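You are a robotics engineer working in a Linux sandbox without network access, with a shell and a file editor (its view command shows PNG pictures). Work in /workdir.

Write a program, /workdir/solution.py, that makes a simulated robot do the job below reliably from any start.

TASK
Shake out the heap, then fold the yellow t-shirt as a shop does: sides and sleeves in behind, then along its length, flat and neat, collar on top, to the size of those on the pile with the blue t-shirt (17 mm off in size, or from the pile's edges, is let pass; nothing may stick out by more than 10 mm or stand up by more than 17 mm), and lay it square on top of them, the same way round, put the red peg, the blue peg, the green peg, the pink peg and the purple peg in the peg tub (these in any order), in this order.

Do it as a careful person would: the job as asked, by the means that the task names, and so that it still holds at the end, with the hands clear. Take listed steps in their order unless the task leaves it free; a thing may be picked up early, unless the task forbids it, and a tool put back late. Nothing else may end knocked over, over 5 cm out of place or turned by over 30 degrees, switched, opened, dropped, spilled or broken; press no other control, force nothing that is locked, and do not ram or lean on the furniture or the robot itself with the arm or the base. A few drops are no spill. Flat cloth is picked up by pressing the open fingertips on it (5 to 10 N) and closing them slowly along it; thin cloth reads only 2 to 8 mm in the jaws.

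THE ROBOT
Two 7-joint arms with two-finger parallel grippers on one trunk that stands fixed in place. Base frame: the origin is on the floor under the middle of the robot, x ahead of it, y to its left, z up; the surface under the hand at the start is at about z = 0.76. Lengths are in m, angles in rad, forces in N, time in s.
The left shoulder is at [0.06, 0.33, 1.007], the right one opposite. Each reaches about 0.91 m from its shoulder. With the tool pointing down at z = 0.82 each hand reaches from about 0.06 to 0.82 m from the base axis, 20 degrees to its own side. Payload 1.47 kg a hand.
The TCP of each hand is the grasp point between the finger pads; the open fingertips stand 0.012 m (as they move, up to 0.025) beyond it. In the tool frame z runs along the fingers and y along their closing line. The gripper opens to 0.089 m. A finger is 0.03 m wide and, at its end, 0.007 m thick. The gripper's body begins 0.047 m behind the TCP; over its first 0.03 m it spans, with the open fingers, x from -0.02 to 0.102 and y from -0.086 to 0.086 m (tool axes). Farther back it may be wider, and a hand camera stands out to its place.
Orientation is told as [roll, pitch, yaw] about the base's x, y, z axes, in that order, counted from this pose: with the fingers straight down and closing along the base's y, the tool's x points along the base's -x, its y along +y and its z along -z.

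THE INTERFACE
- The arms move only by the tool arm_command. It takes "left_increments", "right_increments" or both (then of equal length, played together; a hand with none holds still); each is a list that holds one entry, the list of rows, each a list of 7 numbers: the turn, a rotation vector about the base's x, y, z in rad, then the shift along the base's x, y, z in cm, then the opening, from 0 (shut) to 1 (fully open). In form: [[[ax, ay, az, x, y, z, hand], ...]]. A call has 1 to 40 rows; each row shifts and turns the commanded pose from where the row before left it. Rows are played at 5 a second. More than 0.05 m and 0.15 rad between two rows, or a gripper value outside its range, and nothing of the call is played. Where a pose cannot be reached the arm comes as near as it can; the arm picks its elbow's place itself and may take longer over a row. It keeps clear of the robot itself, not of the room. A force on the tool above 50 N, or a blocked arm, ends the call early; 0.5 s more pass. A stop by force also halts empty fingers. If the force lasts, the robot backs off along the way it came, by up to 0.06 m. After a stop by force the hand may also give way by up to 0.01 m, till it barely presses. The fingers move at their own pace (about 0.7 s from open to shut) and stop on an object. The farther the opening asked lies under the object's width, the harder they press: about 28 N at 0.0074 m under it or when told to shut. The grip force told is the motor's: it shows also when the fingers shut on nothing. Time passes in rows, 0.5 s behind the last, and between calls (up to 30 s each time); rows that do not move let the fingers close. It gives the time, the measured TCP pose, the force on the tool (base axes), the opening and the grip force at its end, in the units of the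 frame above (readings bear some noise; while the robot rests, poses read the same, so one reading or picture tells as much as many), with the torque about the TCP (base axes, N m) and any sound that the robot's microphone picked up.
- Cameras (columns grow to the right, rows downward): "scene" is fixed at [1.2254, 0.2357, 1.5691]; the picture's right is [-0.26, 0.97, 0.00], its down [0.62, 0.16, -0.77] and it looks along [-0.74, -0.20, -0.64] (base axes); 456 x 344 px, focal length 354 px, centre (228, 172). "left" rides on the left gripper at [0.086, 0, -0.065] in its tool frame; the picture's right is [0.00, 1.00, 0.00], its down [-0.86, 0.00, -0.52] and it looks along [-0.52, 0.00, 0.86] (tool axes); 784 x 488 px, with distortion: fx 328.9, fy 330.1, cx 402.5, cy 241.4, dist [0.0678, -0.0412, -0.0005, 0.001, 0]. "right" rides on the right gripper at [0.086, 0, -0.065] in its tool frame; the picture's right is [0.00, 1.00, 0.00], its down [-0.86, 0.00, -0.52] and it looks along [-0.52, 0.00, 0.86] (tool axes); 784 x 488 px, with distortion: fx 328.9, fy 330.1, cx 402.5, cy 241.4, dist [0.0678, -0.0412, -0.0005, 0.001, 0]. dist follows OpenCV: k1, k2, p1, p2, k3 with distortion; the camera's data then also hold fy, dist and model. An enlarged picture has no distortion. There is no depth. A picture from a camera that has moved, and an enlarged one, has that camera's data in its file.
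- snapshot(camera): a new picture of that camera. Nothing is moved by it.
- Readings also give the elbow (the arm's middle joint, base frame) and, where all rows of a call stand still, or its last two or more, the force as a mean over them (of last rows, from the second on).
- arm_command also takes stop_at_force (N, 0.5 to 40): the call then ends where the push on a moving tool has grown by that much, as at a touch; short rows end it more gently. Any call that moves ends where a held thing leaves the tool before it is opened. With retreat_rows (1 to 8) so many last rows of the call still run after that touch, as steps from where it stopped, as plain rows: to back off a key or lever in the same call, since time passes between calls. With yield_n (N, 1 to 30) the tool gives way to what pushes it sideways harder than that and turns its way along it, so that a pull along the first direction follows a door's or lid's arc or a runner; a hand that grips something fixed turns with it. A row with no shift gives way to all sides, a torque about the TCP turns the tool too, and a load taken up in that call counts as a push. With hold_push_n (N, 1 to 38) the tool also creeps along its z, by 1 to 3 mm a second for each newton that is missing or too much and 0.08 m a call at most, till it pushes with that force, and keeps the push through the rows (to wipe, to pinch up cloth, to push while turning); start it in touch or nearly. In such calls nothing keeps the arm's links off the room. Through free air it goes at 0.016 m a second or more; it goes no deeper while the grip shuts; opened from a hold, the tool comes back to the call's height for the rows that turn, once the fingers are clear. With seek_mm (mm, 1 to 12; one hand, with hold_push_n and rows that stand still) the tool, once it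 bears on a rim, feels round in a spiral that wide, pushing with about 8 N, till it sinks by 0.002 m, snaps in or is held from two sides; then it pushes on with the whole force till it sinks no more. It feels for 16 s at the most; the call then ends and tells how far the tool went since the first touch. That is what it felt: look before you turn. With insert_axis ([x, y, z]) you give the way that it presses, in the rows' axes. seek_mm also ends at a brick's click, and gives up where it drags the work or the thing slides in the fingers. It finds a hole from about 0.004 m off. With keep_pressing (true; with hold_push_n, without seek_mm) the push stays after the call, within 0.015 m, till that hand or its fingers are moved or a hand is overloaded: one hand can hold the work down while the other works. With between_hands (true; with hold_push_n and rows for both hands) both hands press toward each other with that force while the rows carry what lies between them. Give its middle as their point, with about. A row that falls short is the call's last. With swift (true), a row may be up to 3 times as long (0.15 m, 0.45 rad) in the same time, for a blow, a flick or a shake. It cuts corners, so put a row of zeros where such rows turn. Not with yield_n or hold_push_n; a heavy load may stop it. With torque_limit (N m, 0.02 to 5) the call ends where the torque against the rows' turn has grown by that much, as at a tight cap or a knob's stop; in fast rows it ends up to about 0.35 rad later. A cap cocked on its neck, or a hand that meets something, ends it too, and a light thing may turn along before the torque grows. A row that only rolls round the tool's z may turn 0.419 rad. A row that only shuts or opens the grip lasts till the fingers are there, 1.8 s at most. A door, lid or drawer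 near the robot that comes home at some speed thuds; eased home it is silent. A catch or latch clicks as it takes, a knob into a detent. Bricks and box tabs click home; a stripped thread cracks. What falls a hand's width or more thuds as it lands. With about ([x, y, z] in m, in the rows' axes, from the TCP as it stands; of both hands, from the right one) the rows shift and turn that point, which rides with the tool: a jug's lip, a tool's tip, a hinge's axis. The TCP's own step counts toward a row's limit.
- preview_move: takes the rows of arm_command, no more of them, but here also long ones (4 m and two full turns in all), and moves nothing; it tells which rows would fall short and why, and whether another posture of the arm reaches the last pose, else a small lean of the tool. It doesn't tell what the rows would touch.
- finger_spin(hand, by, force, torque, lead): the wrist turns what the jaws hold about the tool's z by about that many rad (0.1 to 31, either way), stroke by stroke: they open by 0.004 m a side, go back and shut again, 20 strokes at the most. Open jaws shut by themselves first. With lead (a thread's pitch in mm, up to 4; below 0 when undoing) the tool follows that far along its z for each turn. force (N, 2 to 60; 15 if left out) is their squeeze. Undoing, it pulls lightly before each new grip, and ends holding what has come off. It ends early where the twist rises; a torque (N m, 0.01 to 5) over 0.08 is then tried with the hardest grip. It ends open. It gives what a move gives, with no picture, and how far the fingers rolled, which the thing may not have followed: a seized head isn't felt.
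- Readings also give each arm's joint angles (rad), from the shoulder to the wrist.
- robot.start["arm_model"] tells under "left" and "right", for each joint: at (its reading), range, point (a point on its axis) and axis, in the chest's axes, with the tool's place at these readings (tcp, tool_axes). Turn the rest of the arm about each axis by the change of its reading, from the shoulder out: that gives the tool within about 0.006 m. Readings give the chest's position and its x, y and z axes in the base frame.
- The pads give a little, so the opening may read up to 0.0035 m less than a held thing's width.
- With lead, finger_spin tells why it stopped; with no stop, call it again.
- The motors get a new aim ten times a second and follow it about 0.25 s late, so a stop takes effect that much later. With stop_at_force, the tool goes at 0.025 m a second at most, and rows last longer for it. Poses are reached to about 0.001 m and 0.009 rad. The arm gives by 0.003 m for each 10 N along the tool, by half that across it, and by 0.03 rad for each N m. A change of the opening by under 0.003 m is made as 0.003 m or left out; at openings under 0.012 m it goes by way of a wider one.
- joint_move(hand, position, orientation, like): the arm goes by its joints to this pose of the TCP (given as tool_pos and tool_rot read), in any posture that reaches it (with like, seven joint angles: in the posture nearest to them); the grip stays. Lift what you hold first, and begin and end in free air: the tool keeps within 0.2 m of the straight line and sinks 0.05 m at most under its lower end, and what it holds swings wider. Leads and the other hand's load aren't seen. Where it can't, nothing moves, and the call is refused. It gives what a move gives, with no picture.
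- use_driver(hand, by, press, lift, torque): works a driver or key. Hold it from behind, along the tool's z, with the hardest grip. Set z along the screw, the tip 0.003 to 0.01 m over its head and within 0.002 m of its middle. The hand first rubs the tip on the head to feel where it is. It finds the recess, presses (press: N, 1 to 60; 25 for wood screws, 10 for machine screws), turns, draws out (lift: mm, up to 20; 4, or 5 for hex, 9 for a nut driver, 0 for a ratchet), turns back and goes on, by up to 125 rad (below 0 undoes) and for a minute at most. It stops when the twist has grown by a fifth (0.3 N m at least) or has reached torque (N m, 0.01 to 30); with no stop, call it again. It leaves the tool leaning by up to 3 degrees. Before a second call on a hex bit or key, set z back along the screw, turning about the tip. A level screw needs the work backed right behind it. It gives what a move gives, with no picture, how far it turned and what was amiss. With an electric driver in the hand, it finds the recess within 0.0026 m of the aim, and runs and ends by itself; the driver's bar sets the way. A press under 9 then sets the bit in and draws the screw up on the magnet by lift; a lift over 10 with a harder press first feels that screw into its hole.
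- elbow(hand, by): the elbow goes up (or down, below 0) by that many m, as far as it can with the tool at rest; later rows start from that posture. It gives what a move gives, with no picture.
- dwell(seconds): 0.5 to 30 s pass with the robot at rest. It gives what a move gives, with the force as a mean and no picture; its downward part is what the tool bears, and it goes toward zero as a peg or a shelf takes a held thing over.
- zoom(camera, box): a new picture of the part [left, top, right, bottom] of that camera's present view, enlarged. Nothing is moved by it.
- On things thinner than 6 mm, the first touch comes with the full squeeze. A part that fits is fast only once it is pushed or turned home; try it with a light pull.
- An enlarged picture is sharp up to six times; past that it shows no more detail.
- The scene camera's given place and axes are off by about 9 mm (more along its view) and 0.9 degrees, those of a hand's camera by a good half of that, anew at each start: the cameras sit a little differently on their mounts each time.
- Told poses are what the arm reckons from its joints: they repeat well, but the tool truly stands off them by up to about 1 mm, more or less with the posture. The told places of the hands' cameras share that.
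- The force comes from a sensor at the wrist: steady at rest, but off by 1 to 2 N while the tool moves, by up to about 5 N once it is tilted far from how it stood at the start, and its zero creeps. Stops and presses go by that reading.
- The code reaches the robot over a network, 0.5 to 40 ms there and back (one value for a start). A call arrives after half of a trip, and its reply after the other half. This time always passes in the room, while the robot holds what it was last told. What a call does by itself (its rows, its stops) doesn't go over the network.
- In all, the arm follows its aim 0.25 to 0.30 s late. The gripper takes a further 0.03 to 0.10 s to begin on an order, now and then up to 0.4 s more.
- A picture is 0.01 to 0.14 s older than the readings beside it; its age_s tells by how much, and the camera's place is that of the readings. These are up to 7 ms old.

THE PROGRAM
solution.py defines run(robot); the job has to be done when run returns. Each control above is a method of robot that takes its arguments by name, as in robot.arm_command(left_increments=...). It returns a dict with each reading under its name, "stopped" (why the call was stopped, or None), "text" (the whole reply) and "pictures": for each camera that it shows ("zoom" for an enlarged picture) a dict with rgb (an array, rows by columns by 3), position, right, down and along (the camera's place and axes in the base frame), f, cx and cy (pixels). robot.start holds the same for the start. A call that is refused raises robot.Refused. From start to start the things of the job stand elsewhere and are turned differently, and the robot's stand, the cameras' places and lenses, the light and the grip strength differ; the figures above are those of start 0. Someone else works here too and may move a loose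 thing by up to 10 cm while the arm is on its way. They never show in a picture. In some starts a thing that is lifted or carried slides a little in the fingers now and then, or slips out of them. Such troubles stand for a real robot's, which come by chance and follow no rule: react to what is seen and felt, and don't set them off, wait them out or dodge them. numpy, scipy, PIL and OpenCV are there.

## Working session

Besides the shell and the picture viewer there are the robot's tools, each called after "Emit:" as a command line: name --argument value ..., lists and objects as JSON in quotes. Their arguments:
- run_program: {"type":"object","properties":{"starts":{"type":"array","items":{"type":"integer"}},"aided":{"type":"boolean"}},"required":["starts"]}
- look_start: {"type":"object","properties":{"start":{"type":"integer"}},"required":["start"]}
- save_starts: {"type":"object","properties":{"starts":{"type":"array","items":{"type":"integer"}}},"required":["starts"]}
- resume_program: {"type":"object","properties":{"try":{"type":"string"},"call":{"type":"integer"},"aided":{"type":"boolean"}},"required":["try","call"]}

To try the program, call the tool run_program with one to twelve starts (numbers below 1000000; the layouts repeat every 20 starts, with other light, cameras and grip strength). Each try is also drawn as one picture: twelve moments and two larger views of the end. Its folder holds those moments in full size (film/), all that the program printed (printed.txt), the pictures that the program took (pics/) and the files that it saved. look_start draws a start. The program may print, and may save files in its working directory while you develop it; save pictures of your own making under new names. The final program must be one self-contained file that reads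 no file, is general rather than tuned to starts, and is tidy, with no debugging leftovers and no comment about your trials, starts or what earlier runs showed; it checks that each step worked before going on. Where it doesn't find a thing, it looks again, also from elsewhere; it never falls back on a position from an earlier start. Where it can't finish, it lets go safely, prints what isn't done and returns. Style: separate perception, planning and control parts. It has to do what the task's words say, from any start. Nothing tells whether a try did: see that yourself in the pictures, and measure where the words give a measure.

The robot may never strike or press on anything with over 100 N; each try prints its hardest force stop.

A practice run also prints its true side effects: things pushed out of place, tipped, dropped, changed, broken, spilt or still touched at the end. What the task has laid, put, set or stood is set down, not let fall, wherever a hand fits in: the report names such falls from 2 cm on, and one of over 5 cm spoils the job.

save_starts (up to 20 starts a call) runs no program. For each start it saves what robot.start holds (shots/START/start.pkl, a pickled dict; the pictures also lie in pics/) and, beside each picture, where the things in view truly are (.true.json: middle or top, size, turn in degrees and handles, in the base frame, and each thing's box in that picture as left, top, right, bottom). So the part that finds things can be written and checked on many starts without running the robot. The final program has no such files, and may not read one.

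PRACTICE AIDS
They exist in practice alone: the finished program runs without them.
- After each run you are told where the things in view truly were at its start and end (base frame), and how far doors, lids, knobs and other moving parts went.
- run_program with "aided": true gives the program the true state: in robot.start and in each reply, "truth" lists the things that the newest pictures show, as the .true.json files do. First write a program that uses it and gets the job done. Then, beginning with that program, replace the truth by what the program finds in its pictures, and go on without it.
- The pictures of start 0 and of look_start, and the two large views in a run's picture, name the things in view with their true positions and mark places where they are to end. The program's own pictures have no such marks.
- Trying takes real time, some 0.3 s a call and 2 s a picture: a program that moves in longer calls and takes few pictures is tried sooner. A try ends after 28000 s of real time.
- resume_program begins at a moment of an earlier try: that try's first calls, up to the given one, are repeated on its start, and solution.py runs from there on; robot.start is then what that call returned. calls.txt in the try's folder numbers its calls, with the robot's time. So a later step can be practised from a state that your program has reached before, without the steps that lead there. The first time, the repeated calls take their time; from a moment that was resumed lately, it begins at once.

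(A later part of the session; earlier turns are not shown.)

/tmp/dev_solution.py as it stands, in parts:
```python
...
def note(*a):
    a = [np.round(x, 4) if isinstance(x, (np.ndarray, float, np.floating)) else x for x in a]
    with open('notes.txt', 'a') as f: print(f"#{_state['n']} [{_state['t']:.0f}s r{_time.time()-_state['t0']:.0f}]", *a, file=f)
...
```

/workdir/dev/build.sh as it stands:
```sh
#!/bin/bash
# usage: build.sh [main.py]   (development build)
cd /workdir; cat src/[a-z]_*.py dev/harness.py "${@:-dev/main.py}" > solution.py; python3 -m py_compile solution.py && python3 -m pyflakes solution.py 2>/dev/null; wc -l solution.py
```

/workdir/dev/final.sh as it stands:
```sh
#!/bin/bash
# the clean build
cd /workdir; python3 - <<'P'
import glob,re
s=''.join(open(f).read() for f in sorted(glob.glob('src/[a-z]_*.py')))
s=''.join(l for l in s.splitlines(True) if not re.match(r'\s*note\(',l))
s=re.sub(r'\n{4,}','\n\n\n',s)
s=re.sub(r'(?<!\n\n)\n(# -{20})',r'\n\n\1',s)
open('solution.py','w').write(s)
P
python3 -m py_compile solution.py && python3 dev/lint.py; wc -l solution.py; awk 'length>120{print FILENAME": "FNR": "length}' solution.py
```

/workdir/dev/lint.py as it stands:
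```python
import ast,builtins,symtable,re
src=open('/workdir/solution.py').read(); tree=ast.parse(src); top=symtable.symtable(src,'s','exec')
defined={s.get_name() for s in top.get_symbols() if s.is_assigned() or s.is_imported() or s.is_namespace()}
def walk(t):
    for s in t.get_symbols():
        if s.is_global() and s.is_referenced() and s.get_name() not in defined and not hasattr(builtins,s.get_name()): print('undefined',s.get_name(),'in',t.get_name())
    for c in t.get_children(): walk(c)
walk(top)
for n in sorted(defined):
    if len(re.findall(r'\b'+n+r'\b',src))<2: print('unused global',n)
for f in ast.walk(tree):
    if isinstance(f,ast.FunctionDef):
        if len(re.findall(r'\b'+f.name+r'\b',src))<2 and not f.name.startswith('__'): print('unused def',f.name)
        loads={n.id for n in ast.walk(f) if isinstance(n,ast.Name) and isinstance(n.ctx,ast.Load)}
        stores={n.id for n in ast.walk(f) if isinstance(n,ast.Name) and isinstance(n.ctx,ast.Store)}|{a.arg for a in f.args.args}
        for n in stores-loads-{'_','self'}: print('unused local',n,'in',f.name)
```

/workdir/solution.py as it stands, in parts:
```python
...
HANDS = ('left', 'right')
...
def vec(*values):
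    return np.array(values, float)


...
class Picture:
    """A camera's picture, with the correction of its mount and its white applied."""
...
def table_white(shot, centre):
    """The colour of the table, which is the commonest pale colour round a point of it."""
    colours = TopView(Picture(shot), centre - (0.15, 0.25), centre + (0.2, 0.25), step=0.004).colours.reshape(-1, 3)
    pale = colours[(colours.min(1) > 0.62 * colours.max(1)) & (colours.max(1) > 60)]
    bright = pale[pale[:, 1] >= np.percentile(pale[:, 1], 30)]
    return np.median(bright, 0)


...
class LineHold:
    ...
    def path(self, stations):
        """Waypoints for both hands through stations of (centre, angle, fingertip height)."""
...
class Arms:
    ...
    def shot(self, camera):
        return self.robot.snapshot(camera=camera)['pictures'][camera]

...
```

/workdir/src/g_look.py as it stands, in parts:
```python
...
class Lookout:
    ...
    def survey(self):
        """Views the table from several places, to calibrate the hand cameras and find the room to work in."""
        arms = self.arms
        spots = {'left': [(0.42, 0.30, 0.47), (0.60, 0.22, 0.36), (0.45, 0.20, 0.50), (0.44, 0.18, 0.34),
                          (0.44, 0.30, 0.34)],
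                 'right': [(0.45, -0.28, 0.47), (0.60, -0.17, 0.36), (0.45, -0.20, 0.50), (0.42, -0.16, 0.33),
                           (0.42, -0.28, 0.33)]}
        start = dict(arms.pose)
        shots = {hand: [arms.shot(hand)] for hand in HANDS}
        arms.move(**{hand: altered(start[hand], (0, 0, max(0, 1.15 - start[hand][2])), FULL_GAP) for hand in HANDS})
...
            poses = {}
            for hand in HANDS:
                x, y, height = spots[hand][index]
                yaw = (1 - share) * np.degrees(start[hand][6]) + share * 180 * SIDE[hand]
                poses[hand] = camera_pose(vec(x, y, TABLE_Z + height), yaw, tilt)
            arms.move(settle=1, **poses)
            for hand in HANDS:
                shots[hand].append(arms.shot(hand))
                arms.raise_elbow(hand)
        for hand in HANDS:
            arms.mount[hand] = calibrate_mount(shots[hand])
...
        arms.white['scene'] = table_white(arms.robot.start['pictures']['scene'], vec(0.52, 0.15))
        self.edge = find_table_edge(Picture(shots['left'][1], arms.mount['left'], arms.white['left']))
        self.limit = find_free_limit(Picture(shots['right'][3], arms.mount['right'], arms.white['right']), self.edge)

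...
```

```bash
cd /workdir && bash dev/build.sh && V=1 timeout 200 python3 dev/mock.py 0 runs/014_start100/pics/017_right.png 2>&1 | cut -c1-200 | head -32; cp solution.py /tmp/dev_solution.py; bash dev/final.sh
```

```text
1788 solution.py
#3 1.1 l [0.43  0.171 1.15 ] [ 0.7 -0.2 -0.2  1.7 -0.   1.6 -2.7] r [ 0.43  -0.171  1.15 ] [ 1.4 -0.3 -0.8  1.7 -0.2  1.6 -2.5]
#4 5.0 l [0.42 0.34 1.13] [ 0.1 -0.3 -0.4  2.   0.4  1.6 -1.8] r [ 0.45 -0.32  1.13] [ 0.6 -0.3 -0.7  1.9  0.3  1.6 -1.7]
#9 9.5 l [0.553 0.267 1.035] [-0.2 -0.1  0.3  2.   0.2  1.  -0.8] r [ 0.553 -0.217  1.035] [-0.1 -0.1  0.3  2.   0.2  1.  -0.7]
#12 12.0 l [0.41 0.2  1.16] [-0.2 -0.8  0.4  2.3  0.2  1.1  0.1] r [ 0.41 -0.2   1.16] [-0.1 -0.8  0.4  2.3  0.1  1.1  0.2]
#17 15.5 l [0.4  0.18 1.  ] [ 0.3 -0.7  0.2  2.7 -0.1  0.6  0.6] r [ 0.38 -0.16  0.99] [ 0.3 -0.7  0.3  2.8 -0.2  0.6  0.7]
#20 16.8 l [0.4 0.3 1. ] [ 0.2 -0.9 -0.1  2.9 -0.2  0.7  0.3] r [ 0.38 -0.28  0.99] [ 0.3 -1.  -0.1  2.9 -0.3  0.7  0.4]
#23 18.7 r [ 0.398 -0.22   1.16 ] [ 0.3 -0.8  0.1  2.3 -0.2  1.1  0.4]
#25 20.6 r [ 0.385 -0.29   0.99 ] [ 0.3 -1.  -0.1  2.9 -0.3  0.7  0.3]
#27 22.1 r [ 0.385 -0.17   0.99 ] [ 0.3 -0.7  0.2  2.8 -0.2  0.6  0.7]
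#29 23.6 r [ 0.455 -0.23   0.822] [ 0.3  0.  -0.1  2.5  0.   0.6  0.2]
#30 27.1 r [ 0.455 -0.23   0.762] [ 0.3  0.2 -0.   2.5  0.   0.5  0.2]
#31 28.0 r [ 0.455 -0.23   0.822] [ 0.3  0.  -0.   2.5  0.   0.6  0.2]
#32 30.3 r [ 0.398 -0.22   1.16 ] [ 0.3 -0.8  0.1  2.3 -0.1  1.1  0.4]
#34 32.0 r [ 0.396 -0.231  1.02 ] [ 0.3 -0.8  0.1  2.8 -0.2  0.7  0.5]
#36 34.1 l [0.493 0.4   1.213] [ 0.2 -0.4 -0.3  1.8 -0.1  1.3 -0.1] r [ 0.398 -0.22   1.16 ] [ 0.3 -0.8  0.1  2.3 -0.2  1.1  0.4]
jm [ 0.17 -0.42 -0.    2.73 -0.   -0.57  0.  ] 0.00014705837519304058
#39 37.8 r [ 0.542 -0.245  1.154] [ 0.2 -0.4 -0.   2.7 -0.  -0.6  0. ]
#40 40.3 l [0.474 0.39  0.789] [ 0.1  0.2 -0.2  2.4  0.1  0.5 -0. ]
#41 43.6 l [0.474 0.39  0.79 ] [-0.   0.2 -0.1  2.4  0.   0.5 -0. ]
#42 46.1 l [0.438 0.25  1.12 ] [ 0.1 -0.6  0.1  2.2  0.1  1.1 -0. ]
#43 50.0 l [0.438 0.25  1.44 ] [ 0.1 -0.7  0.   1.8  0.1  0.9 -0. ] r [0.323 0.073 1.119] [ 0.8 -0.4  0.1  2.8 -0.1 -0.7  0.1]
#45 52.5 r [0.435 0.036 1.002] [ 0.5  0.5 -0.3  2.2 -1.2 -1.3  0.5]
#47 55.2 r [0.339 0.072 1.002] [ 0.9  0.1  0.   2.8  0.  -1.2 -0. ]
#49 57.1 r [0.441 0.251 0.98 ] [ 1.   0.7  0.   2.   0.  -1.1 -0. ]
#50 57.8 r [0.441 0.251 0.98 ] [ 1.   0.7  0.   2.   0.  -1.1 -0. ]
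#51 61.5 l [0.388 0.453 1.22 ] [-0.1 -0.3 -0.2  1.6 -0.1  1.8 -0.5] r [0.388 0.01  1.22 ] [ 1.   0.1 -0.2  1.1  0.   1.9 -0.3]
#52 63.6 l [0.388 0.453 1.22 ] [-0.1 -0.3 -0.2  1.6 -0.1  1.8 -0.5] r [0.388 0.01  1.22 ] [ 0.9  0.1 -0.2  1.1  0.   1.9 -0.3]
#53 67.1 l [0.658 0.453 0.8  ] [-0.2  0.7 -0.1  1.6  0.   0.9 -0.4] r [0.658 0.01  0.8  ] [ 0.6  1.  -0.1  1.1  0.1  1.1 -0.6]
#54 67.8 l [0.658 0.453 0.8  ] [-0.2  0.7 -0.1  1.6  0.   0.9 -0.4] r [0.658 0.01  0.8  ] [ 0.6  1.  -0.1  1.1  0.1  1.1 -0.6]
#55 71.5 l [0.493 0.185 1.213] [ 0.1 -0.3  0.2  1.8 -0.1  1.3  0.3] r [ 0.398 -0.22   1.16 ] [ 0.5 -0.8 -0.1  2.3 -0.3  1.1  0.6]
jm [ 0.17 -0.42 -0.    2.73 -0.   -0.57  0.  ] 0.00014705837519304058
#58 75.2 r [ 0.542 -0.245  1.154] [ 0.2 -0.4 -0.   2.7 -0.  -0.6  0. ]
unused local anchor in pinches
1735 solution.py
```

```bash
cd /workdir && python3 - <<'P'
import sys; sys.path.insert(0,'/workdir')
from dev.ed import *
sub('g_look.py',"(0.44, 0.18, 0.34),\n                          (0.44, 0.30, 0.34)","(0.47, 0.18, 0.34),\n                          (0.47, 0.30, 0.34)")
sub('g_look.py',"(0.42, -0.16, 0.33),\n                           (0.42, -0.28, 0.33)","(0.47, -0.16, 0.34),\n                           (0.47, -0.28, 0.34)")
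sub('g_look.py',"""            arms.white[hand] = table_white(shots[hand][3], vec(*spots[hand][2][:2]))""","""            arms.white[hand] = table_white(highest[hand], vec(*spots[hand][2][:2]))""")
sub('g_look.py',"""        for hand in HANDS:
            arms.mount[hand] = calibrate""","""        highest = {hand: max(shots[hand][1:], key=lambda shot: shot['position'][2]) for hand in HANDS}
        for hand in HANDS:
            arms.mount[hand] = calibrate""")
sub('g_look.py',"Picture(shots['right'][3]","Picture(highest['right']")
P
bash dev/build.sh && timeout 250 python3 dev/mock.py 0 runs/014_start100/pics/017_right.png 2>&1 | cut -c1-160 | grep -v "^jm" | (head -8; echo ...; tail -4); grep SURVEY /tmp/notes.txt; bash dev/final.sh; diff solution_024.py solution.py
```

```text
1789 solution.py
Looking again, since the red peg is not in the hand
Looking again, since the red peg is not in the hand
Looking again, since the red peg is not in the hand
Looking again, since the red peg is not in the hand
Looking again, since the red peg is not in the hand
Looking again, since the red peg is not in the hand
Looking again, since the red peg is not in the hand
Looking again, since the red peg is not in the hand
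...
#1069 [2067s r71] touch [ 0.6446 -0.2139  0.757 ]
#1070 [2068s r71] gap 0.003
#1071 [2069s r71] TROUBLE the red peg is not in the hand

#31 [28s r4] SURVEY 0.298 -0.035 0.7599 [ 0.003  -0.0041  0.0017  0.0064 -0.0055  0.0042] [ 0.0029 -0.0041  0.0021  0.0065 -0.0055  0.0038] 0.7669
unused local anchor in pinches
1736 solution.py
147c147,150
<     """The shift and turn of a hand camera on its mount that make its pictures of the table agree."""
---
>     """The shift and turn of a hand camera on its mount that make its pictures of the table agree.
> 
>     Matches that disagree widely count for little, and the mount is held to what is likely for it.
>     """
166c169
<     def residuals(scaled):
---
>     def residuals(scaled, tolerance):
168,171c171,174
<         gaps = [closest_approach(placed[i].origin, rays_a @ placed[i].axes.T,
<                                  placed[j].origin, rays_b @ placed[j].axes.T)[1]
<                 for i, j, rays_a, rays_b in pairs]
<         return np.concatenate([np.concatenate(gaps) / tolerance, scaled])
---
>         gaps = np.concatenate([closest_approach(placed[i].origin, rays_a @ placed[i].axes.T,
>                                                 placed[j].origin, rays_b @ placed[j].axes.T)[1]
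>                                for i, j, rays_a, rays_b in pairs]) / tolerance
>         return np.concatenate([np.sign(gaps) * np.sqrt(np.log1p(gaps ** 2)), scaled])
173c176
<     spread = vec(0.004, 0.004, 0.004, 0.007, 0.007, 0.007)
---
>     spread = vec(0.0035, 0.0035, 0.006, 0.006, 0.006, 0.006)
176,177c179,180
<         for tolerance in (0.004, 0.0015, 0.0007):
<             scaled = least_squares(residuals, scaled, loss='cauchy').x
---
>         for tolerance in (0.004, 0.002, 0.001):
>             scaled = least_squares(residuals, scaled, args=(tolerance,), max_nfev=20).x
396a400,414
> def find_believable_collar(cloth, expected):
>     """The collar, looked for first where it is expected, and whether it is to be believed.
> 
>     In the expected place a good shoulder makes up for a neckband that is rolled in.
>     """
>     near = expected and find_collar(cloth, expected)
>     if near and near.neck_error < 0.003:
>         return near, True
>     free = find_collar(cloth)
>     if not near or is_sound(cloth, free):
>         return free, is_sound(cloth, free)
>     rolled = min(near.shoulder_error.values()) < 0.0035 and abs(near.half_width - NECK_HALF) < 0.015
>     return near, near.neck_error < (0.0065 if rolled else 0.0045)
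> 
> 
570c588
<     if (bare or np.abs([ends, widest]).max() > 2 * OFF_LIMIT or collar.neck_error > 0.0045
---
>     if (bare or np.abs([ends, widest]).max() > 2 * OFF_LIMIT or collar.neck_error > 0.007
578c596
<     return max(off / OFF_LIMIT, stick_out / STICK_OUT_LIMIT, stand_up / STAND_UP_LIMIT)
---
>     return max(off / OFF_LIMIT, stick_out / STICK_OUT_LIMIT, stand_up / STAND_UP_LIMIT, collar.neck_error / 0.005)
878c896
<     return pile.width - vec(0.025, 0.017)
---
>     return pile.width - vec(0.026, 0.019)
905c923
< def plan_length_fold(cloth, collar, pile):
---
> def plan_length_fold(cloth, collar, pile, slack):
916,917c934,935
<     if (shoulder < pile.width - 0.048 or middle < pile.width - 0.035 or upper > pile.width - 0.016
<             or whole > pile.width - 0.006 or strip.waver > 0.011 or abs(strip.length - BODY_LENGTH) > 0.035
---
>     if (shoulder < pile.width - 0.048 or middle < pile.width - 0.037 or upper > pile.width - 0.016 + slack
>             or whole > pile.width - 0.006 + slack or strip.waver > 0.011 or abs(strip.length - BODY_LENGTH) > 0.035
1170,1171c1188,1191
<         spots = {'left': [(0.42, 0.30, 0.47), (0.60, 0.22, 0.36), (0.45, 0.20, 0.50)],
<                  'right': [(0.45, -0.28, 0.47), (0.60, -0.17, 0.36), (0.45, -0.20, 0.50)]}
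---
>         spots = {'left': [(0.42, 0.30, 0.47), (0.60, 0.22, 0.36), (0.45, 0.20, 0.50), (0.47, 0.18, 0.34),
>                           (0.47, 0.30, 0.34)],
>                  'right': [(0.45, -0.28, 0.47), (0.60, -0.17, 0.36), (0.45, -0.20, 0.50), (0.47, -0.16, 0.34),
>                            (0.47, -0.28, 0.34)]}
1175c1195
<         for index, (share, tilt) in enumerate(((0.5, 31), (0.75, 15), (1.0, 31))):
---
>         for index, (share, tilt) in enumerate(((0.5, 31), (0.75, 15), (1.0, 31), (1.0, 31), (1.0, 31))):
1184a1205
>         highest = {hand: max(shots[hand][1:], key=lambda shot: shot['position'][2]) for hand in HANDS}
1187c1208
<             arms.white[hand] = table_white(shots[hand][-1], vec(*spots[hand][-1][:2]))
---
>             arms.white[hand] = table_white(highest[hand], vec(*spots[hand][2][:2]))
1190c1211
<         self.limit = find_free_limit(Picture(shots['right'][-1], arms.mount['right'], arms.white['right']), self.edge)
---
>         self.limit = find_free_limit(Picture(highest['right'], arms.mount['right'], arms.white['right']), self.edge)
1267d1287
<             spent = self.arms.reading['time'] / SHIRT_TIME
1273c1293
<                     if misfit < min(1.0, 0.88 + 0.2 * spent) or spent > 0.8:
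---
>                     if misfit < np.interp(self.spent(), (0.2, 0.55, 0.8), (0.92, 1.0, 1.25)) or self.spent() > 0.85:
1276c1296
<                 elif spent < 1:
---
>                 elif self.spent() < 1:
1285a1306,1313
>     def spent(self):
>         """The share of the shirt's time that is gone."""
>         return self.arms.reading['time'] / SHIRT_TIME
> 
>     def is_stuck(self):
>         """Whether many steps have passed since the shirt last hung from one point, which frees a twist in it."""
>         return len(self.steps) >= 14 and not {'tip', 'end', 'sleeve', 'lift off'} & set(self.steps[-14:])
> 
1297c1325
<         collar, hem = find_collar(cloth, expected), find_hem(cloth)
---
>         (collar, believed), hem = find_believable_collar(cloth, expected), find_hem(cloth)
1299c1327
<         if is_sound(cloth, collar) or expected and collar.neck_error < 0.0045:
---
>         if believed:
1304,1305c1332,1337
<         signs = [free_side] if free_side else sorted((1, -1), key=lambda sign: (
<             sign not in [side.sign for side in sides], sign if face_up else -sign))
---
>         seen = [side.sign for side in sides]
>         signs = sorted((1, -1), key=lambda sign: (sign not in seen, sign if face_up else -sign))
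>         if free_side and norm(frame.origin - expected.origin) < 0.07:
>             signs = [free_side]
>         if self.is_stuck():
>             signs, hem = [], None
1309c1341,1342
<         elif face_up and folds == 2 and self.begins('stack', ends := plan_length_fold(cloth, collar, self.pile), 2):
---
>         elif face_up and folds == 2 and self.begins(
>                 'stack', ends := plan_length_fold(cloth, collar, self.pile, 0.005 * self.spent()), 2):
```

```bash
cd /workdir && cp solution.py solution_025.py && rm -rf src_025 && cp -r src src_025 && grep -c "note(" solution.py
```

```text
0
```

Emit:
run_program --starts '[222,223,224,225,226,227,228,229,231,234,235,238]'

```text
start 222: the program ran to its end; ended at 736 s after 306 calls; force stops 0; side effects: none; picture: runs/025_start222/film.png
truly, at the start (base frame, m): yellow t-shirt middle [0.507, 0.421, 0.792], its own corners (two of the hem, then the upper outer ends) [[0.586, 0.425, 0.761], [0.514, 0.417, 0.761], [0.457, 0.519, 0.761], [0.562, 0.344, 0.761]], the middle of its top edge [0.422, 0.444, 0.765], 20% lying open; red peg middle [0.628, -0.219, 0.774], turned 93.0 degrees; peg tub top [0.711, -0.371, 0.764], turned -87.0 degrees; blue peg middle [0.653, -0.111, 0.774], turned 86.0 degrees; green peg middle [0.678, -0.219, 0.774], turned 92.0 degrees; pink peg middle [0.703, -0.111, 0.774], turned 88.0 degrees; purple peg middle [0.728, -0.219, 0.774], turned 94.0 degrees; folded blue t-shirt middle [0.455, -0.226, 0.791], turned -89.0 degrees; folded white t-shirt middle [0.465, -0.222, 0.77], turned -91.0 degrees
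truly, at the end (base frame, m): yellow t-shirt middle [0.433, -0.221, 0.815], its own corners (two of the hem, then the upper outer ends) [[0.518, -0.193, 0.808], [0.511, -0.257, 0.809], [0.466, -0.235, 0.815], [0.49, -0.238, 0.82]], the middle of its top edge [0.549, -0.222, 0.803], 27% lying open; red peg middle [0.678, -0.373, 0.77], turned 93.0 degrees; peg tub top [0.711, -0.371, 0.764], turned -87.0 degrees; blue peg middle [0.742, -0.367, 0.77], turned 94.0 degrees; green peg middle [0.713, -0.367, 0.77], turned 94.0 degrees; pink peg middle [0.692, -0.372, 0.772], turned 94.0 degrees; purple peg middle [0.726, -0.368, 0.779], turned 93.0 degrees; folded blue t-shirt middle [0.455, -0.226, 0.791], turned -89.0 degrees; folded white t-shirt middle [0.465, -0.222, 0.77], turned -91.0 degrees; lid middle [0.65, -0.505, 0.997], turned 90.0 degrees

start 223: the program ran to its end; ended at 449 s after 220 calls; force stops 0; side effects: none; picture: runs/025_start223/film.png
truly, at the start (base frame, m): yellow t-shirt middle [0.513, 0.439, 0.792], its own corners (two of the hem, then the upper outer ends) [[0.434, 0.435, 0.761], [0.506, 0.443, 0.761], [0.562, 0.341, 0.761], [0.458, 0.516, 0.761]], the middle of its top edge [0.597, 0.416, 0.765], 20% lying open; red peg middle [0.642, -0.213, 0.774], turned 97.0 degrees; peg tub top [0.699, -0.355, 0.764], turned -89.0 degrees; blue peg middle [0.66, -0.104, 0.774], turned 90.0 degrees; green peg middle [0.692, -0.21, 0.774], turned 96.0 degrees; pink peg middle [0.71, -0.101, 0.774], turned 92.0 degrees; purple peg middle [0.742, -0.207, 0.774], turned 98.0 degrees; lid middle [0.65, -0.505, 0.997], turned 90.0 degrees; lid middle [0.68, -0.635, 0.985], turned 90.0 degrees; orange flask middle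 [0.65, -0.505, 0.884], turned 90.0 degrees; drinking bottle middle [0.68, -0.635, 0.876], turned 90.0 degrees
truly, at the end (base frame, m): yellow t-shirt middle [0.435, -0.226, 0.816], its own corners (two of the hem, then the upper outer ends) [[0.495, -0.16, 0.803], [0.474, -0.271, 0.819], [0.498, -0.202, 0.809], [0.473, -0.246, 0.82]], the middle of its top edge [0.551, -0.228, 0.803], 28% lying open; red peg middle [0.666, -0.354, 0.77], turned 90.0 degrees; peg tub top [0.699, -0.355, 0.764], turned -89.0 degrees; blue peg middle [0.737, -0.352, 0.77], turned 90.0 degrees; green peg middle [0.702, -0.355, 0.77], turned 91.0 degrees; pink peg middle [0.681, -0.353, 0.772], turned 91.0 degrees; purple peg middle [0.721, -0.356, 0.772], turned 92.0 degrees; folded blue t-shirt middle [0.455, -0.226, 0.791], turned -89.0 degrees; folded white t-shirt middle [0.465, -0.222, 0.77], turned -91.0 degrees; lid middle [0.65, -0.505, 0.997], turned 90.0 degrees

start 224: the program ran to its end; ended at 1363 s after 558 calls; force stops 0; side effects: none; picture: runs/025_start224/film.png
truly, at the start (base frame, m): yellow t-shirt middle [0.513, 0.439, 0.792], its own corners (two of the hem, then the upper outer ends) [[0.434, 0.435, 0.761], [0.506, 0.443, 0.761], [0.562, 0.341, 0.761], [0.458, 0.516, 0.761]], the middle of its top edge [0.597, 0.416, 0.765], 20% lying open; red peg middle [0.628, -0.219, 0.774], turned 93.0 degrees; peg tub top [0.694, -0.366, 0.764], turned -90.0 degrees; blue peg middle [0.653, -0.111, 0.774], turned 86.0 degrees; green peg middle [0.678, -0.219, 0.774], turned 92.0 degrees; pink peg middle [0.703, -0.111, 0.774], turned 88.0 degrees; purple peg middle [0.728, -0.219, 0.774], turned 94.0 degrees; folded blue t-shirt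 middle [0.442, -0.203, 0.791], turned -87.0 degrees; folded white t-shirt middle [0.453, -0.197, 0.77], turned -90.0 degrees; lid middle [0.65, -0.505, 0.997], turned 90.0 degrees; little wooden board middle [0.678, -0.165, 0.764], turned 0.0 degrees; orange flask middle [0.65, -0.505, 0.884], turned 90.0 degrees; peg tub middle [0.694, -0.366, 0.785], turned -90.0 degrees
truly, at the end (base frame, m): yellow t-shirt middle [0.419, -0.203, 0.815], its own corners (two of the hem, then the upper outer ends) [[0.509, -0.152, 0.807], [0.478, -0.28, 0.816], [0.464, -0.162, 0.823], [0.463, -0.217, 0.806]], the middle of its top edge [0.536, -0.191, 0.803], 28% lying open; red peg middle [0.661, -0.364, 0.77], turned 89.0 degrees; peg tub top [0.694, -0.366, 0.764], turned -90.0 degrees; blue peg middle [0.729, -0.366, 0.77], turned 91.0 degrees; green peg middle [0.696, -0.365, 0.77], turned 90.0 degrees; pink peg middle [0.677, -0.364, 0.772], turned 90.0 degrees; purple peg middle [0.712, -0.368, 0.777], turned 90.0 degrees; folded blue t-shirt middle [0.44, -0.203, 0.791], turned -88.0 degrees; folded white t-shirt middle [0.45, -0.198, 0.77], turned -90.0 degrees; lid middle [0.65, -0.505, 0.997], turned 90.0 degrees

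start 225: the program ran to its end; ended at 366 s after 191 calls; force stops 0; side effects: none; picture: runs/025_start225/film.png
truly, at the start (base frame, m): yellow t-shirt middle [0.507, 0.421, 0.792], its own corners (two of the hem, then the upper outer ends) [[0.586, 0.425, 0.761], [0.514, 0.417, 0.761], [0.457, 0.519, 0.761], [0.562, 0.344, 0.761]], the middle of its top edge [0.422, 0.444, 0.765], 20% lying open; red peg middle [0.628, -0.219, 0.774], turned 93.0 degrees; peg tub top [0.685, -0.366, 0.764], turned -77.0 degrees; blue peg middle [0.653, -0.111, 0.774], turned 86.0 degrees; green peg middle [0.678, -0.219, 0.774], turned 92.0 degrees; pink peg middle [0.703, -0.111, 0.774], turned 88.0 degrees; purple peg middle [0.728, -0.219, 0.774], turned 94.0 degrees; folded blue t-shirt middle [0.443, -0.221, 0.791], turned -88.0 degrees; folded white t-shirt middle [0.453, -0.217, 0.77], turned -91.0 degrees
truly, at the end (base frame, m): yellow t-shirt middle [0.427, -0.224, 0.814], its own corners (two of the hem, then the upper outer ends) [[0.505, -0.18, 0.803], [0.5, -0.293, 0.805], [0.486, -0.178, 0.817], [0.481, -0.246, 0.81]], the middle of its top edge [0.547, -0.215, 0.803], 30% lying open; red peg middle [0.652, -0.37, 0.77], turned 100.0 degrees; peg tub top [0.685, -0.366, 0.764], turned -77.0 degrees; blue peg middle [0.72, -0.357, 0.77], turned 104.0 degrees; green peg middle [0.686, -0.364, 0.77], turned 103.0 degrees; pink peg middle [0.667, -0.368, 0.772], turned 102.0 degrees; purple peg middle [0.704, -0.359, 0.772], turned 101.0 degrees; folded blue t-shirt middle [0.443, -0.221, 0.791], turned -88.0 degrees; folded white t-shirt middle [0.453, -0.217, 0.77], turned -91.0 degrees; lid middle [0.65, -0.505, 0.997],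 turned 90.0 degrees

start 226: the program ran to its end; ended at 1972 s after 790 calls; force stops 0; side effects: none; picture: runs/025_start226/film.png
truly, at the start (base frame, m): yellow t-shirt middle [0.513, 0.439, 0.792], its own corners (two of the hem, then the upper outer ends) [[0.434, 0.435, 0.761], [0.506, 0.443, 0.761], [0.562, 0.341, 0.761], [0.458, 0.516, 0.761]], the middle of its top edge [0.597, 0.416, 0.765], 20% lying open; red peg middle [0.634, -0.213, 0.774], turned 89.0 degrees; peg tub top [0.684, -0.382, 0.764], turned -97.0 degrees; blue peg middle [0.668, -0.107, 0.774], turned 82.0 degrees; green peg middle [0.684, -0.216, 0.774], turned 88.0 degrees; pink peg middle [0.718, -0.111, 0.774], turned 84.0 degrees; purple peg middle [0.734, -0.22, 0.774], turned 90.0 degrees; folded blue t-shirt middle [0.45, -0.193, 0.791], turned -90.0 degrees; folded white t-shirt middle [0.46, -0.19, 0.77], turned -93.0 degrees; lid middle [0.65, -0.505, 0.997], turned 90.0 degrees; orange flask middle [0.65, -0.505, 0.884], turned 90.0 degrees
truly, at the end (base frame, m): yellow t-shirt middle [0.426, -0.189, 0.814], its own corners (two of the hem, then the upper outer ends) [[0.483, -0.108, 0.809], [0.469, -0.242, 0.808], [0.483, -0.156, 0.81], [0.484, -0.23, 0.803]], the middle of its top edge [0.546, -0.194, 0.805], 29% lying open; red peg middle [0.648, -0.378, 0.77], turned 82.0 degrees; peg tub top [0.684, -0.382, 0.764], turned -97.0 degrees; blue peg middle [0.716, -0.385, 0.77], turned 84.0 degrees; green peg middle [0.682, -0.38, 0.77], turned 83.0 degrees; pink peg middle [0.663, -0.381, 0.772], turned 83.0 degrees; purple peg middle [0.701, -0.38, 0.772], turned 83.0 degrees; folded blue t-shirt middle [0.445, -0.193, 0.791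], turned -90.0 degrees; folded white t-shirt middle [0.455, -0.19, 0.77], turned -93.0 degrees; lid middle [0.65, -0.505, 0.997], turned 90.0 degrees

start 227: the program ran to its end; ended at 405 s after 210 calls; force stops 0; side effects: none; picture: runs/025_start227/film.png
truly, at the start (base frame, m): yellow t-shirt middle [0.507, 0.421, 0.792], its own corners (two of the hem, then the upper outer ends) [[0.586, 0.425, 0.761], [0.514, 0.417, 0.761], [0.457, 0.519, 0.761], [0.562, 0.344, 0.761]], the middle of its top edge [0.422, 0.444, 0.765], 20% lying open; red peg middle [0.644, -0.21, 0.774], turned 95.0 degrees; peg tub top [0.689, -0.352, 0.764], turned -88.0 degrees; blue peg middle [0.666, -0.102, 0.774], turned 88.0 degrees; green peg middle [0.694, -0.209, 0.774], turned 94.0 degrees; pink peg middle [0.716, -0.1, 0.774], turned 90.0 degrees; purple peg middle [0.744, -0.207, 0.774], turned 96.0 degrees; folded blue t-shirt middle [0.451, -0.219, 0.791], turned -90.0 degrees; folded white t-shirt middle [0.461, -0.216, 0.77], turned -92.0 degrees; lid middle [0.65, -0.505, 0.997], turned 90.0 degrees; little wooden board middle [0.693, -0.155, 0.764], turned 2.0 degrees; peg tub middle [0.689, -0.352, 0.785], turned -88.0 degrees; orange flask middle [0.65, -0.505, 0.884], turned 90.0 degrees
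truly, at the end (base frame, m): yellow t-shirt middle [0.433, -0.215, 0.813], its own corners (two of the hem, then the upper outer ends) [[0.514, -0.148, 0.807], [0.506, -0.274, 0.809], [0.494, -0.21, 0.814], [0.502, -0.226, 0.808]], the middle of its top edge [0.555, -0.217, 0.803], 31% lying open; red peg middle [0.65, -0.352, 0.77], turned 93.0 degrees; peg tub top [0.689, -0.352, 0.764], turned -88.0 degrees; blue peg middle [0.723, -0.351, 0.77], turned 93.0 degrees; green peg middle [0.689, -0.35, 0.77], turned 93.0 degrees; pink peg middle [0.667, -0.352, 0.772], turned 92.0 degrees; purple peg middle [0.708, -0.352, 0.772], turned 93.0 degrees; folded blue t-shirt middle [0.451, -0.219, 0.791], turned -90.0 degrees; folded white t-shirt middle [0.461, -0.216, 0.77], turned -92.0 degrees; lid middle [0.65, -0.505, 0.997], turned 90.0 degrees

start 228: the program ran to its end; ended at 1113 s after 465 calls; force stops 0; side effects: none; picture: runs/025_start228/film.png
truly, at the start (base frame, m): yellow t-shirt middle [0.507, 0.421, 0.792], its own corners (two of the hem, then the upper outer ends) [[0.586, 0.425, 0.761], [0.514, 0.417, 0.761], [0.457, 0.519, 0.761], [0.562, 0.344, 0.761]], the middle of its top edge [0.422, 0.444, 0.765], 20% lying open; red peg middle [0.641, -0.219, 0.774], turned 92.0 degrees; peg tub top [0.714, -0.382, 0.764], turned -87.0 degrees; blue peg middle [0.668, -0.111, 0.774], turned 85.0 degrees; green peg middle [0.691, -0.22, 0.774], turned 91.0 degrees; pink peg middle [0.718, -0.112, 0.774], turned 87.0 degrees; purple peg middle [0.741, -0.221, 0.774], turned 93.0 degrees; lid middle [0.65, -0.505, 0.997], turned 90.0 degrees; lid middle [0.68, -0.635, 0.985], turned 90.0 degrees; orange flask middle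 [0.65, -0.505, 0.884], turned 90.0 degrees; drinking bottle middle [0.68, -0.635, 0.876], turned 90.0 degrees
truly, at the end (base frame, m): yellow t-shirt middle [0.437, -0.222, 0.813], its own corners (two of the hem, then the upper outer ends) [[0.513, -0.147, 0.811], [0.516, -0.265, 0.815], [0.484, -0.224, 0.812], [0.497, -0.2, 0.812]], the middle of its top edge [0.557, -0.221, 0.803], 30% lying open; red peg middle [0.681, -0.382, 0.77], turned 93.0 degrees; peg tub top [0.714, -0.382, 0.764], turned -87.0 degrees; blue peg middle [0.752, -0.378, 0.77], turned 94.0 degrees; green peg middle [0.716, -0.38, 0.77], turned 93.0 degrees; pink peg middle [0.697, -0.385, 0.772], turned 93.0 degrees; purple peg middle [0.737, -0.378, 0.772], turned 92.0 degrees; folded blue t-shirt middle [0.453, -0.226, 0.791], turned -89.0 degrees; folded white t-shirt middle [0.463, -0.222, 0.77], turned -91.0 degrees; lid middle [0.65, -0.505, 0.997], turned 90.0 degrees
Looking again, since the right hand missed the low end

start 229: the program ran to its end; ended at 1658 s after 675 calls; force stops 0; side effects: none; picture: runs/025_start229/film.png
truly, at the start (base frame, m): yellow t-shirt middle [0.513, 0.439, 0.792], its own corners (two of the hem, then the upper outer ends) [[0.434, 0.435, 0.761], [0.506, 0.443, 0.761], [0.562, 0.341, 0.761], [0.458, 0.516, 0.761]], the middle of its top edge [0.597, 0.416, 0.765], 20% lying open; red peg middle [0.628, -0.219, 0.774], turned 93.0 degrees; peg tub top [0.7, -0.364, 0.764], turned -91.0 degrees; blue peg middle [0.653, -0.111, 0.774], turned 86.0 degrees; green peg middle [0.678, -0.219, 0.774], turned 92.0 degrees; pink peg middle [0.703, -0.111, 0.774], turned 88.0 degrees; purple peg middle [0.728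, -0.219, 0.774], turned 94.0 degrees; folded blue t-shirt middle [0.447, -0.218, 0.791], turned -94.0 degrees; folded white t-shirt middle [0.457, -0.219, 0.77], turned -96.0 degrees; lid middle [0.65, -0.505, 0.997], turned 90.0 degrees; little wooden board middle [0.678, -0.165, 0.764], turned 0.0 degrees; orange flask middle [0.65, -0.505, 0.884], turned 90.0 degrees; peg tub middle [0.7, -0.364, 0.785], turned -91.0 degrees
truly, at the end (base frame, m): yellow t-shirt middle [0.42, -0.216, 0.814], its own corners (two of the hem, then the upper outer ends) [[0.496, -0.176, 0.816], [0.499, -0.257, 0.807], [0.464, -0.224, 0.82], [0.487, -0.228, 0.819]], the middle of its top edge [0.535, -0.236, 0.803], 28% lying open; red peg middle [0.664, -0.36, 0.77], turned 89.0 degrees; peg tub top [0.7, -0.364, 0.764], turned -91.0 degrees; blue peg middle [0.726, -0.362, 0.77], turned 90.0 degrees; green peg middle [0.7, -0.361, 0.77], turned 91.0 degrees; pink peg middle [0.679, -0.363, 0.772], turned 90.0 degrees; purple peg middle [0.711, -0.363, 0.782], turned 90.0 degrees; folded blue t-shirt middle [0.44, -0.217, 0.791], turned -93.0 degrees; folded white t-shirt middle [0.45, -0.217, 0.77], turned -95.0 degrees; lid middle [0.65, -0.505, 0.997], turned 90.0 degrees

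start 231: the program ran to its end; ended at 802 s after 353 calls; force stops 0; side effects: none; picture: runs/025_start231/film.png
truly, at the start (base frame, m): yellow t-shirt middle [0.507, 0.421, 0.792], its own corners (two of the hem, then the upper outer ends) [[0.586, 0.425, 0.761], [0.514, 0.417, 0.761], [0.458, 0.519, 0.761], [0.562, 0.344, 0.761]], the middle of its top edge [0.423, 0.444, 0.765], 20% lying open; red peg middle [0.638, -0.21, 0.774], turned 92.0 degrees; peg tub top [0.693, -0.361, 0.764], turned -74.0 degrees; blue peg middle [0.664, -0.102, 0.774], turned 85.0 degrees; green peg middle [0.688, -0.211, 0.774], turned 91.0 degrees; pink peg middle [0.714, -0.103, 0.774], turned 87.0 degrees; purple peg middle [0.738, -0.211, 0.774], turned 93.0 degrees; folded blue t-shirt middle [0.447, -0.206, 0.791], turned -92.0 degrees; folded white t-shirt middle [0.457, -0.205, 0.77], turned -95.0 degrees
truly, at the end (base frame, m): yellow t-shirt middle [0.429, -0.197, 0.814], its own corners (two of the hem, then the upper outer ends) [[0.512, -0.155, 0.803], [0.501, -0.247, 0.807], [0.469, -0.203, 0.806], [0.478, -0.188, 0.808]], the middle of its top edge [0.549, -0.196, 0.803], 29% lying open; red peg middle [0.661, -0.371, 0.77], turned 106.0 degrees; peg tub top [0.693, -0.361, 0.764], turned -74.0 degrees; blue peg middle [0.727, -0.35, 0.77], turned 106.0 degrees; green peg middle [0.693, -0.358, 0.77], turned 106.0 degrees; pink peg middle [0.674, -0.365, 0.772], turned 107.0 degrees; purple peg middle [0.711, -0.355, 0.772], turned 105.0 degrees; folded blue t-shirt middle [0.447, -0.206, 0.791], turned -92.0 degrees; folded white t-shirt middle [0.457, -0.205, 0.77], turned -95.0 degrees; lid middle [0.65, -0.505, 0.997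], turned 90.0 degrees

start 234: the program ran to its end; ended at 1088 s after 466 calls; force stops 0; side effects: none; picture: runs/025_start234/film.png
truly, at the start (base frame, m): yellow t-shirt middle [0.407, 0.421, 0.792], its own corners (two of the hem, then the upper outer ends) [[0.486, 0.425, 0.761], [0.414, 0.417, 0.761], [0.357, 0.519, 0.761], [0.462, 0.344, 0.761]], the middle of its top edge [0.322, 0.444, 0.765], 20% lying open; red peg middle [0.528, -0.219, 0.774], turned 93.0 degrees; peg tub top [0.587, -0.382, 0.764], turned -87.0 degrees; blue peg middle [0.553, -0.111, 0.774], turned 86.0 degrees; green peg middle [0.578, -0.219, 0.774], turned 92.0 degrees; pink peg middle [0.603, -0.111, 0.774], turned 88.0 degrees; purple peg middle [0.628, -0.219, 0.774], turned 94.0 degrees; folded blue t-shirt middle [0.338, -0.227, 0.791], turned -88.0 degrees; lid middle [0.55, -0.505, 0.997], turned 90.0 degrees; folded white t-shirt middle [0.349, -0.222, 0.77], turned -90.0 degrees; orange flask middle [0.55, -0.505, 0.884], turned 90.0 degrees; little wooden board middle [0.578, -0.165, 0.764], turned 0.0 degrees; peg tub middle [0.587, -0.382, 0.785], turned -87.0 degrees; lid middle [0.58, -0.635, 0.985], turned 90.0 degrees
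truly, at the end (base frame, m): yellow t-shirt middle [0.317, -0.23, 0.814], its own corners (two of the hem, then the upper outer ends) [[0.391, -0.17, 0.808], [0.392, -0.263, 0.811], [0.341, -0.221, 0.814], [0.355, -0.223, 0.814]], the middle of its top edge [0.436, -0.233, 0.803], 29% lying open; red peg middle [0.554, -0.381, 0.77], turned 92.0 degrees; peg tub top [0.587, -0.382, 0.764], turned -87.0 degrees; blue peg middle [0.616, -0.379, 0.77], turned 92.0 degrees; green peg middle [0.589, -0.381, 0.77], turned 92.0 degrees; pink peg middle [0.569, -0.383, 0.772], turned 93.0 degrees; purple peg middle [0.599, -0.38, 0.782], turned 93.0 degrees; folded blue t-shirt middle [0.339, -0.227, 0.791], turned -88.0 degrees; folded white t-shirt middle [0.349, -0.222, 0.77], turned -90.0 degrees; lid middle [0.55, -0.505, 0.997], turned 90.0 degrees

start 235: the program ran to its end; ended at 1996 s after 804 calls; force stops 0; side effects: none; picture: runs/025_start235/film.png
truly, at the start (base frame, m): yellow t-shirt middle [0.513, 0.439, 0.792], its own corners (two of the hem, then the upper outer ends) [[0.434, 0.435, 0.761], [0.506, 0.443, 0.761], [0.562, 0.341, 0.761], [0.458, 0.516, 0.761]], the middle of its top edge [0.597, 0.416, 0.765], 20% lying open; red peg middle [0.636, -0.214, 0.774], turned 93.0 degrees; peg tub top [0.703, -0.359, 0.764], turned -96.0 degrees; blue peg middle [0.661, -0.106, 0.774], turned 86.0 degrees; green peg middle [0.686, -0.214, 0.774], turned 92.0 degrees; pink peg middle [0.711, -0.106, 0.774], turned 88.0 degrees; purple peg middle [0.736, -0.214, 0.774], turned 94.0 degrees; lid middle [0.65, -0.505, 0.997], turned 90.0 degrees; lid middle [0.68, -0.635, 0.985], turned 90.0 degrees; orange flask middle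 [0.65, -0.505, 0.884], turned 90.0 degrees; drinking bottle middle [0.68, -0.635, 0.876], turned 90.0 degrees
truly, at the end (base frame, m): yellow t-shirt middle [0.433, -0.217, 0.813], its own corners (two of the hem, then the upper outer ends) [[0.518, -0.176, 0.803], [0.499, -0.31, 0.808], [0.509, -0.229, 0.807], [0.481, -0.243, 0.807]], the middle of its top edge [0.553, -0.198, 0.803], 31% lying open; red peg middle [0.669, -0.354, 0.77], turned 83.0 degrees; peg tub top [0.703, -0.359, 0.764], turned -96.0 degrees; blue peg middle [0.731, -0.359, 0.77], turned 85.0 degrees; green peg middle [0.703, -0.357, 0.77], turned 85.0 degrees; pink peg middle [0.684, -0.355, 0.772], turned 84.0 degrees; purple peg middle [0.715, -0.357, 0.782], turned 85.0 degrees; folded blue t-shirt middle [0.451, -0.21, 0.791], turned -90.0 degrees; folded white t-shirt middle [0.46, -0.207, 0.77], turned -92.0 degrees; lid middle [0.65, -0.505, 0.997], turned 90.0 degrees

start 238: the program ran to its end; ended at 334 s after 183 calls; force stops 0; side effects: none; picture: runs/025_start238/film.png
truly, at the start (base frame, m): yellow t-shirt middle [0.513, 0.439, 0.792], its own corners (two of the hem, then the upper outer ends) [[0.434, 0.435, 0.761], [0.506, 0.443, 0.761], [0.562, 0.341, 0.761], [0.458, 0.516, 0.761]], the middle of its top edge [0.597, 0.416, 0.765], 20% lying open; red peg middle [0.633, -0.205, 0.774], turned 94.0 degrees; peg tub top [0.696, -0.357, 0.764], turned -88.0 degrees; blue peg middle [0.655, -0.096, 0.774], turned 87.0 degrees; green peg middle [0.683, -0.203, 0.774], turned 93.0 degrees; pink peg middle [0.705, -0.095, 0.774], turned 89.0 degrees; purple peg middle [0.733, -0.202, 0.774], turned 95.0 degrees; lid middle [0.65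, -0.505, 0.997], turned 90.0 degrees; lid middle [0.68, -0.635, 0.985], turned 90.0 degrees; orange flask middle [0.65, -0.505, 0.884], turned 90.0 degrees; drinking bottle middle [0.68, -0.635, 0.876], turned 90.0 degrees
truly, at the end (base frame, m): yellow t-shirt middle [0.423, -0.208, 0.813], its own corners (two of the hem, then the upper outer ends) [[0.518, -0.145, 0.805], [0.471, -0.28, 0.814], [0.489, -0.183, 0.813], [0.458, -0.242, 0.814]], the middle of its top edge [0.54, -0.199, 0.803], 29% lying open; red peg middle [0.663, -0.357, 0.77], turned 92.0 degrees; peg tub top [0.696, -0.357, 0.764], turned -88.0 degrees; blue peg middle [0.73, -0.355, 0.77], turned 94.0 degrees; green peg middle [0.697, -0.356, 0.77], turned 94.0 degrees; pink peg middle [0.678, -0.357, 0.772], turned 93.0 degrees; purple peg middle [0.716, -0.356, 0.772], turned 92.0 degrees; folded blue t-shirt middle [0.439, -0.207, 0.791], turned -88.0 degrees; folded white t-shirt middle [0.45, -0.202, 0.77], turned -90.0 degrees; lid middle [0.65, -0.505, 0.997], turned 90.0 degrees
```

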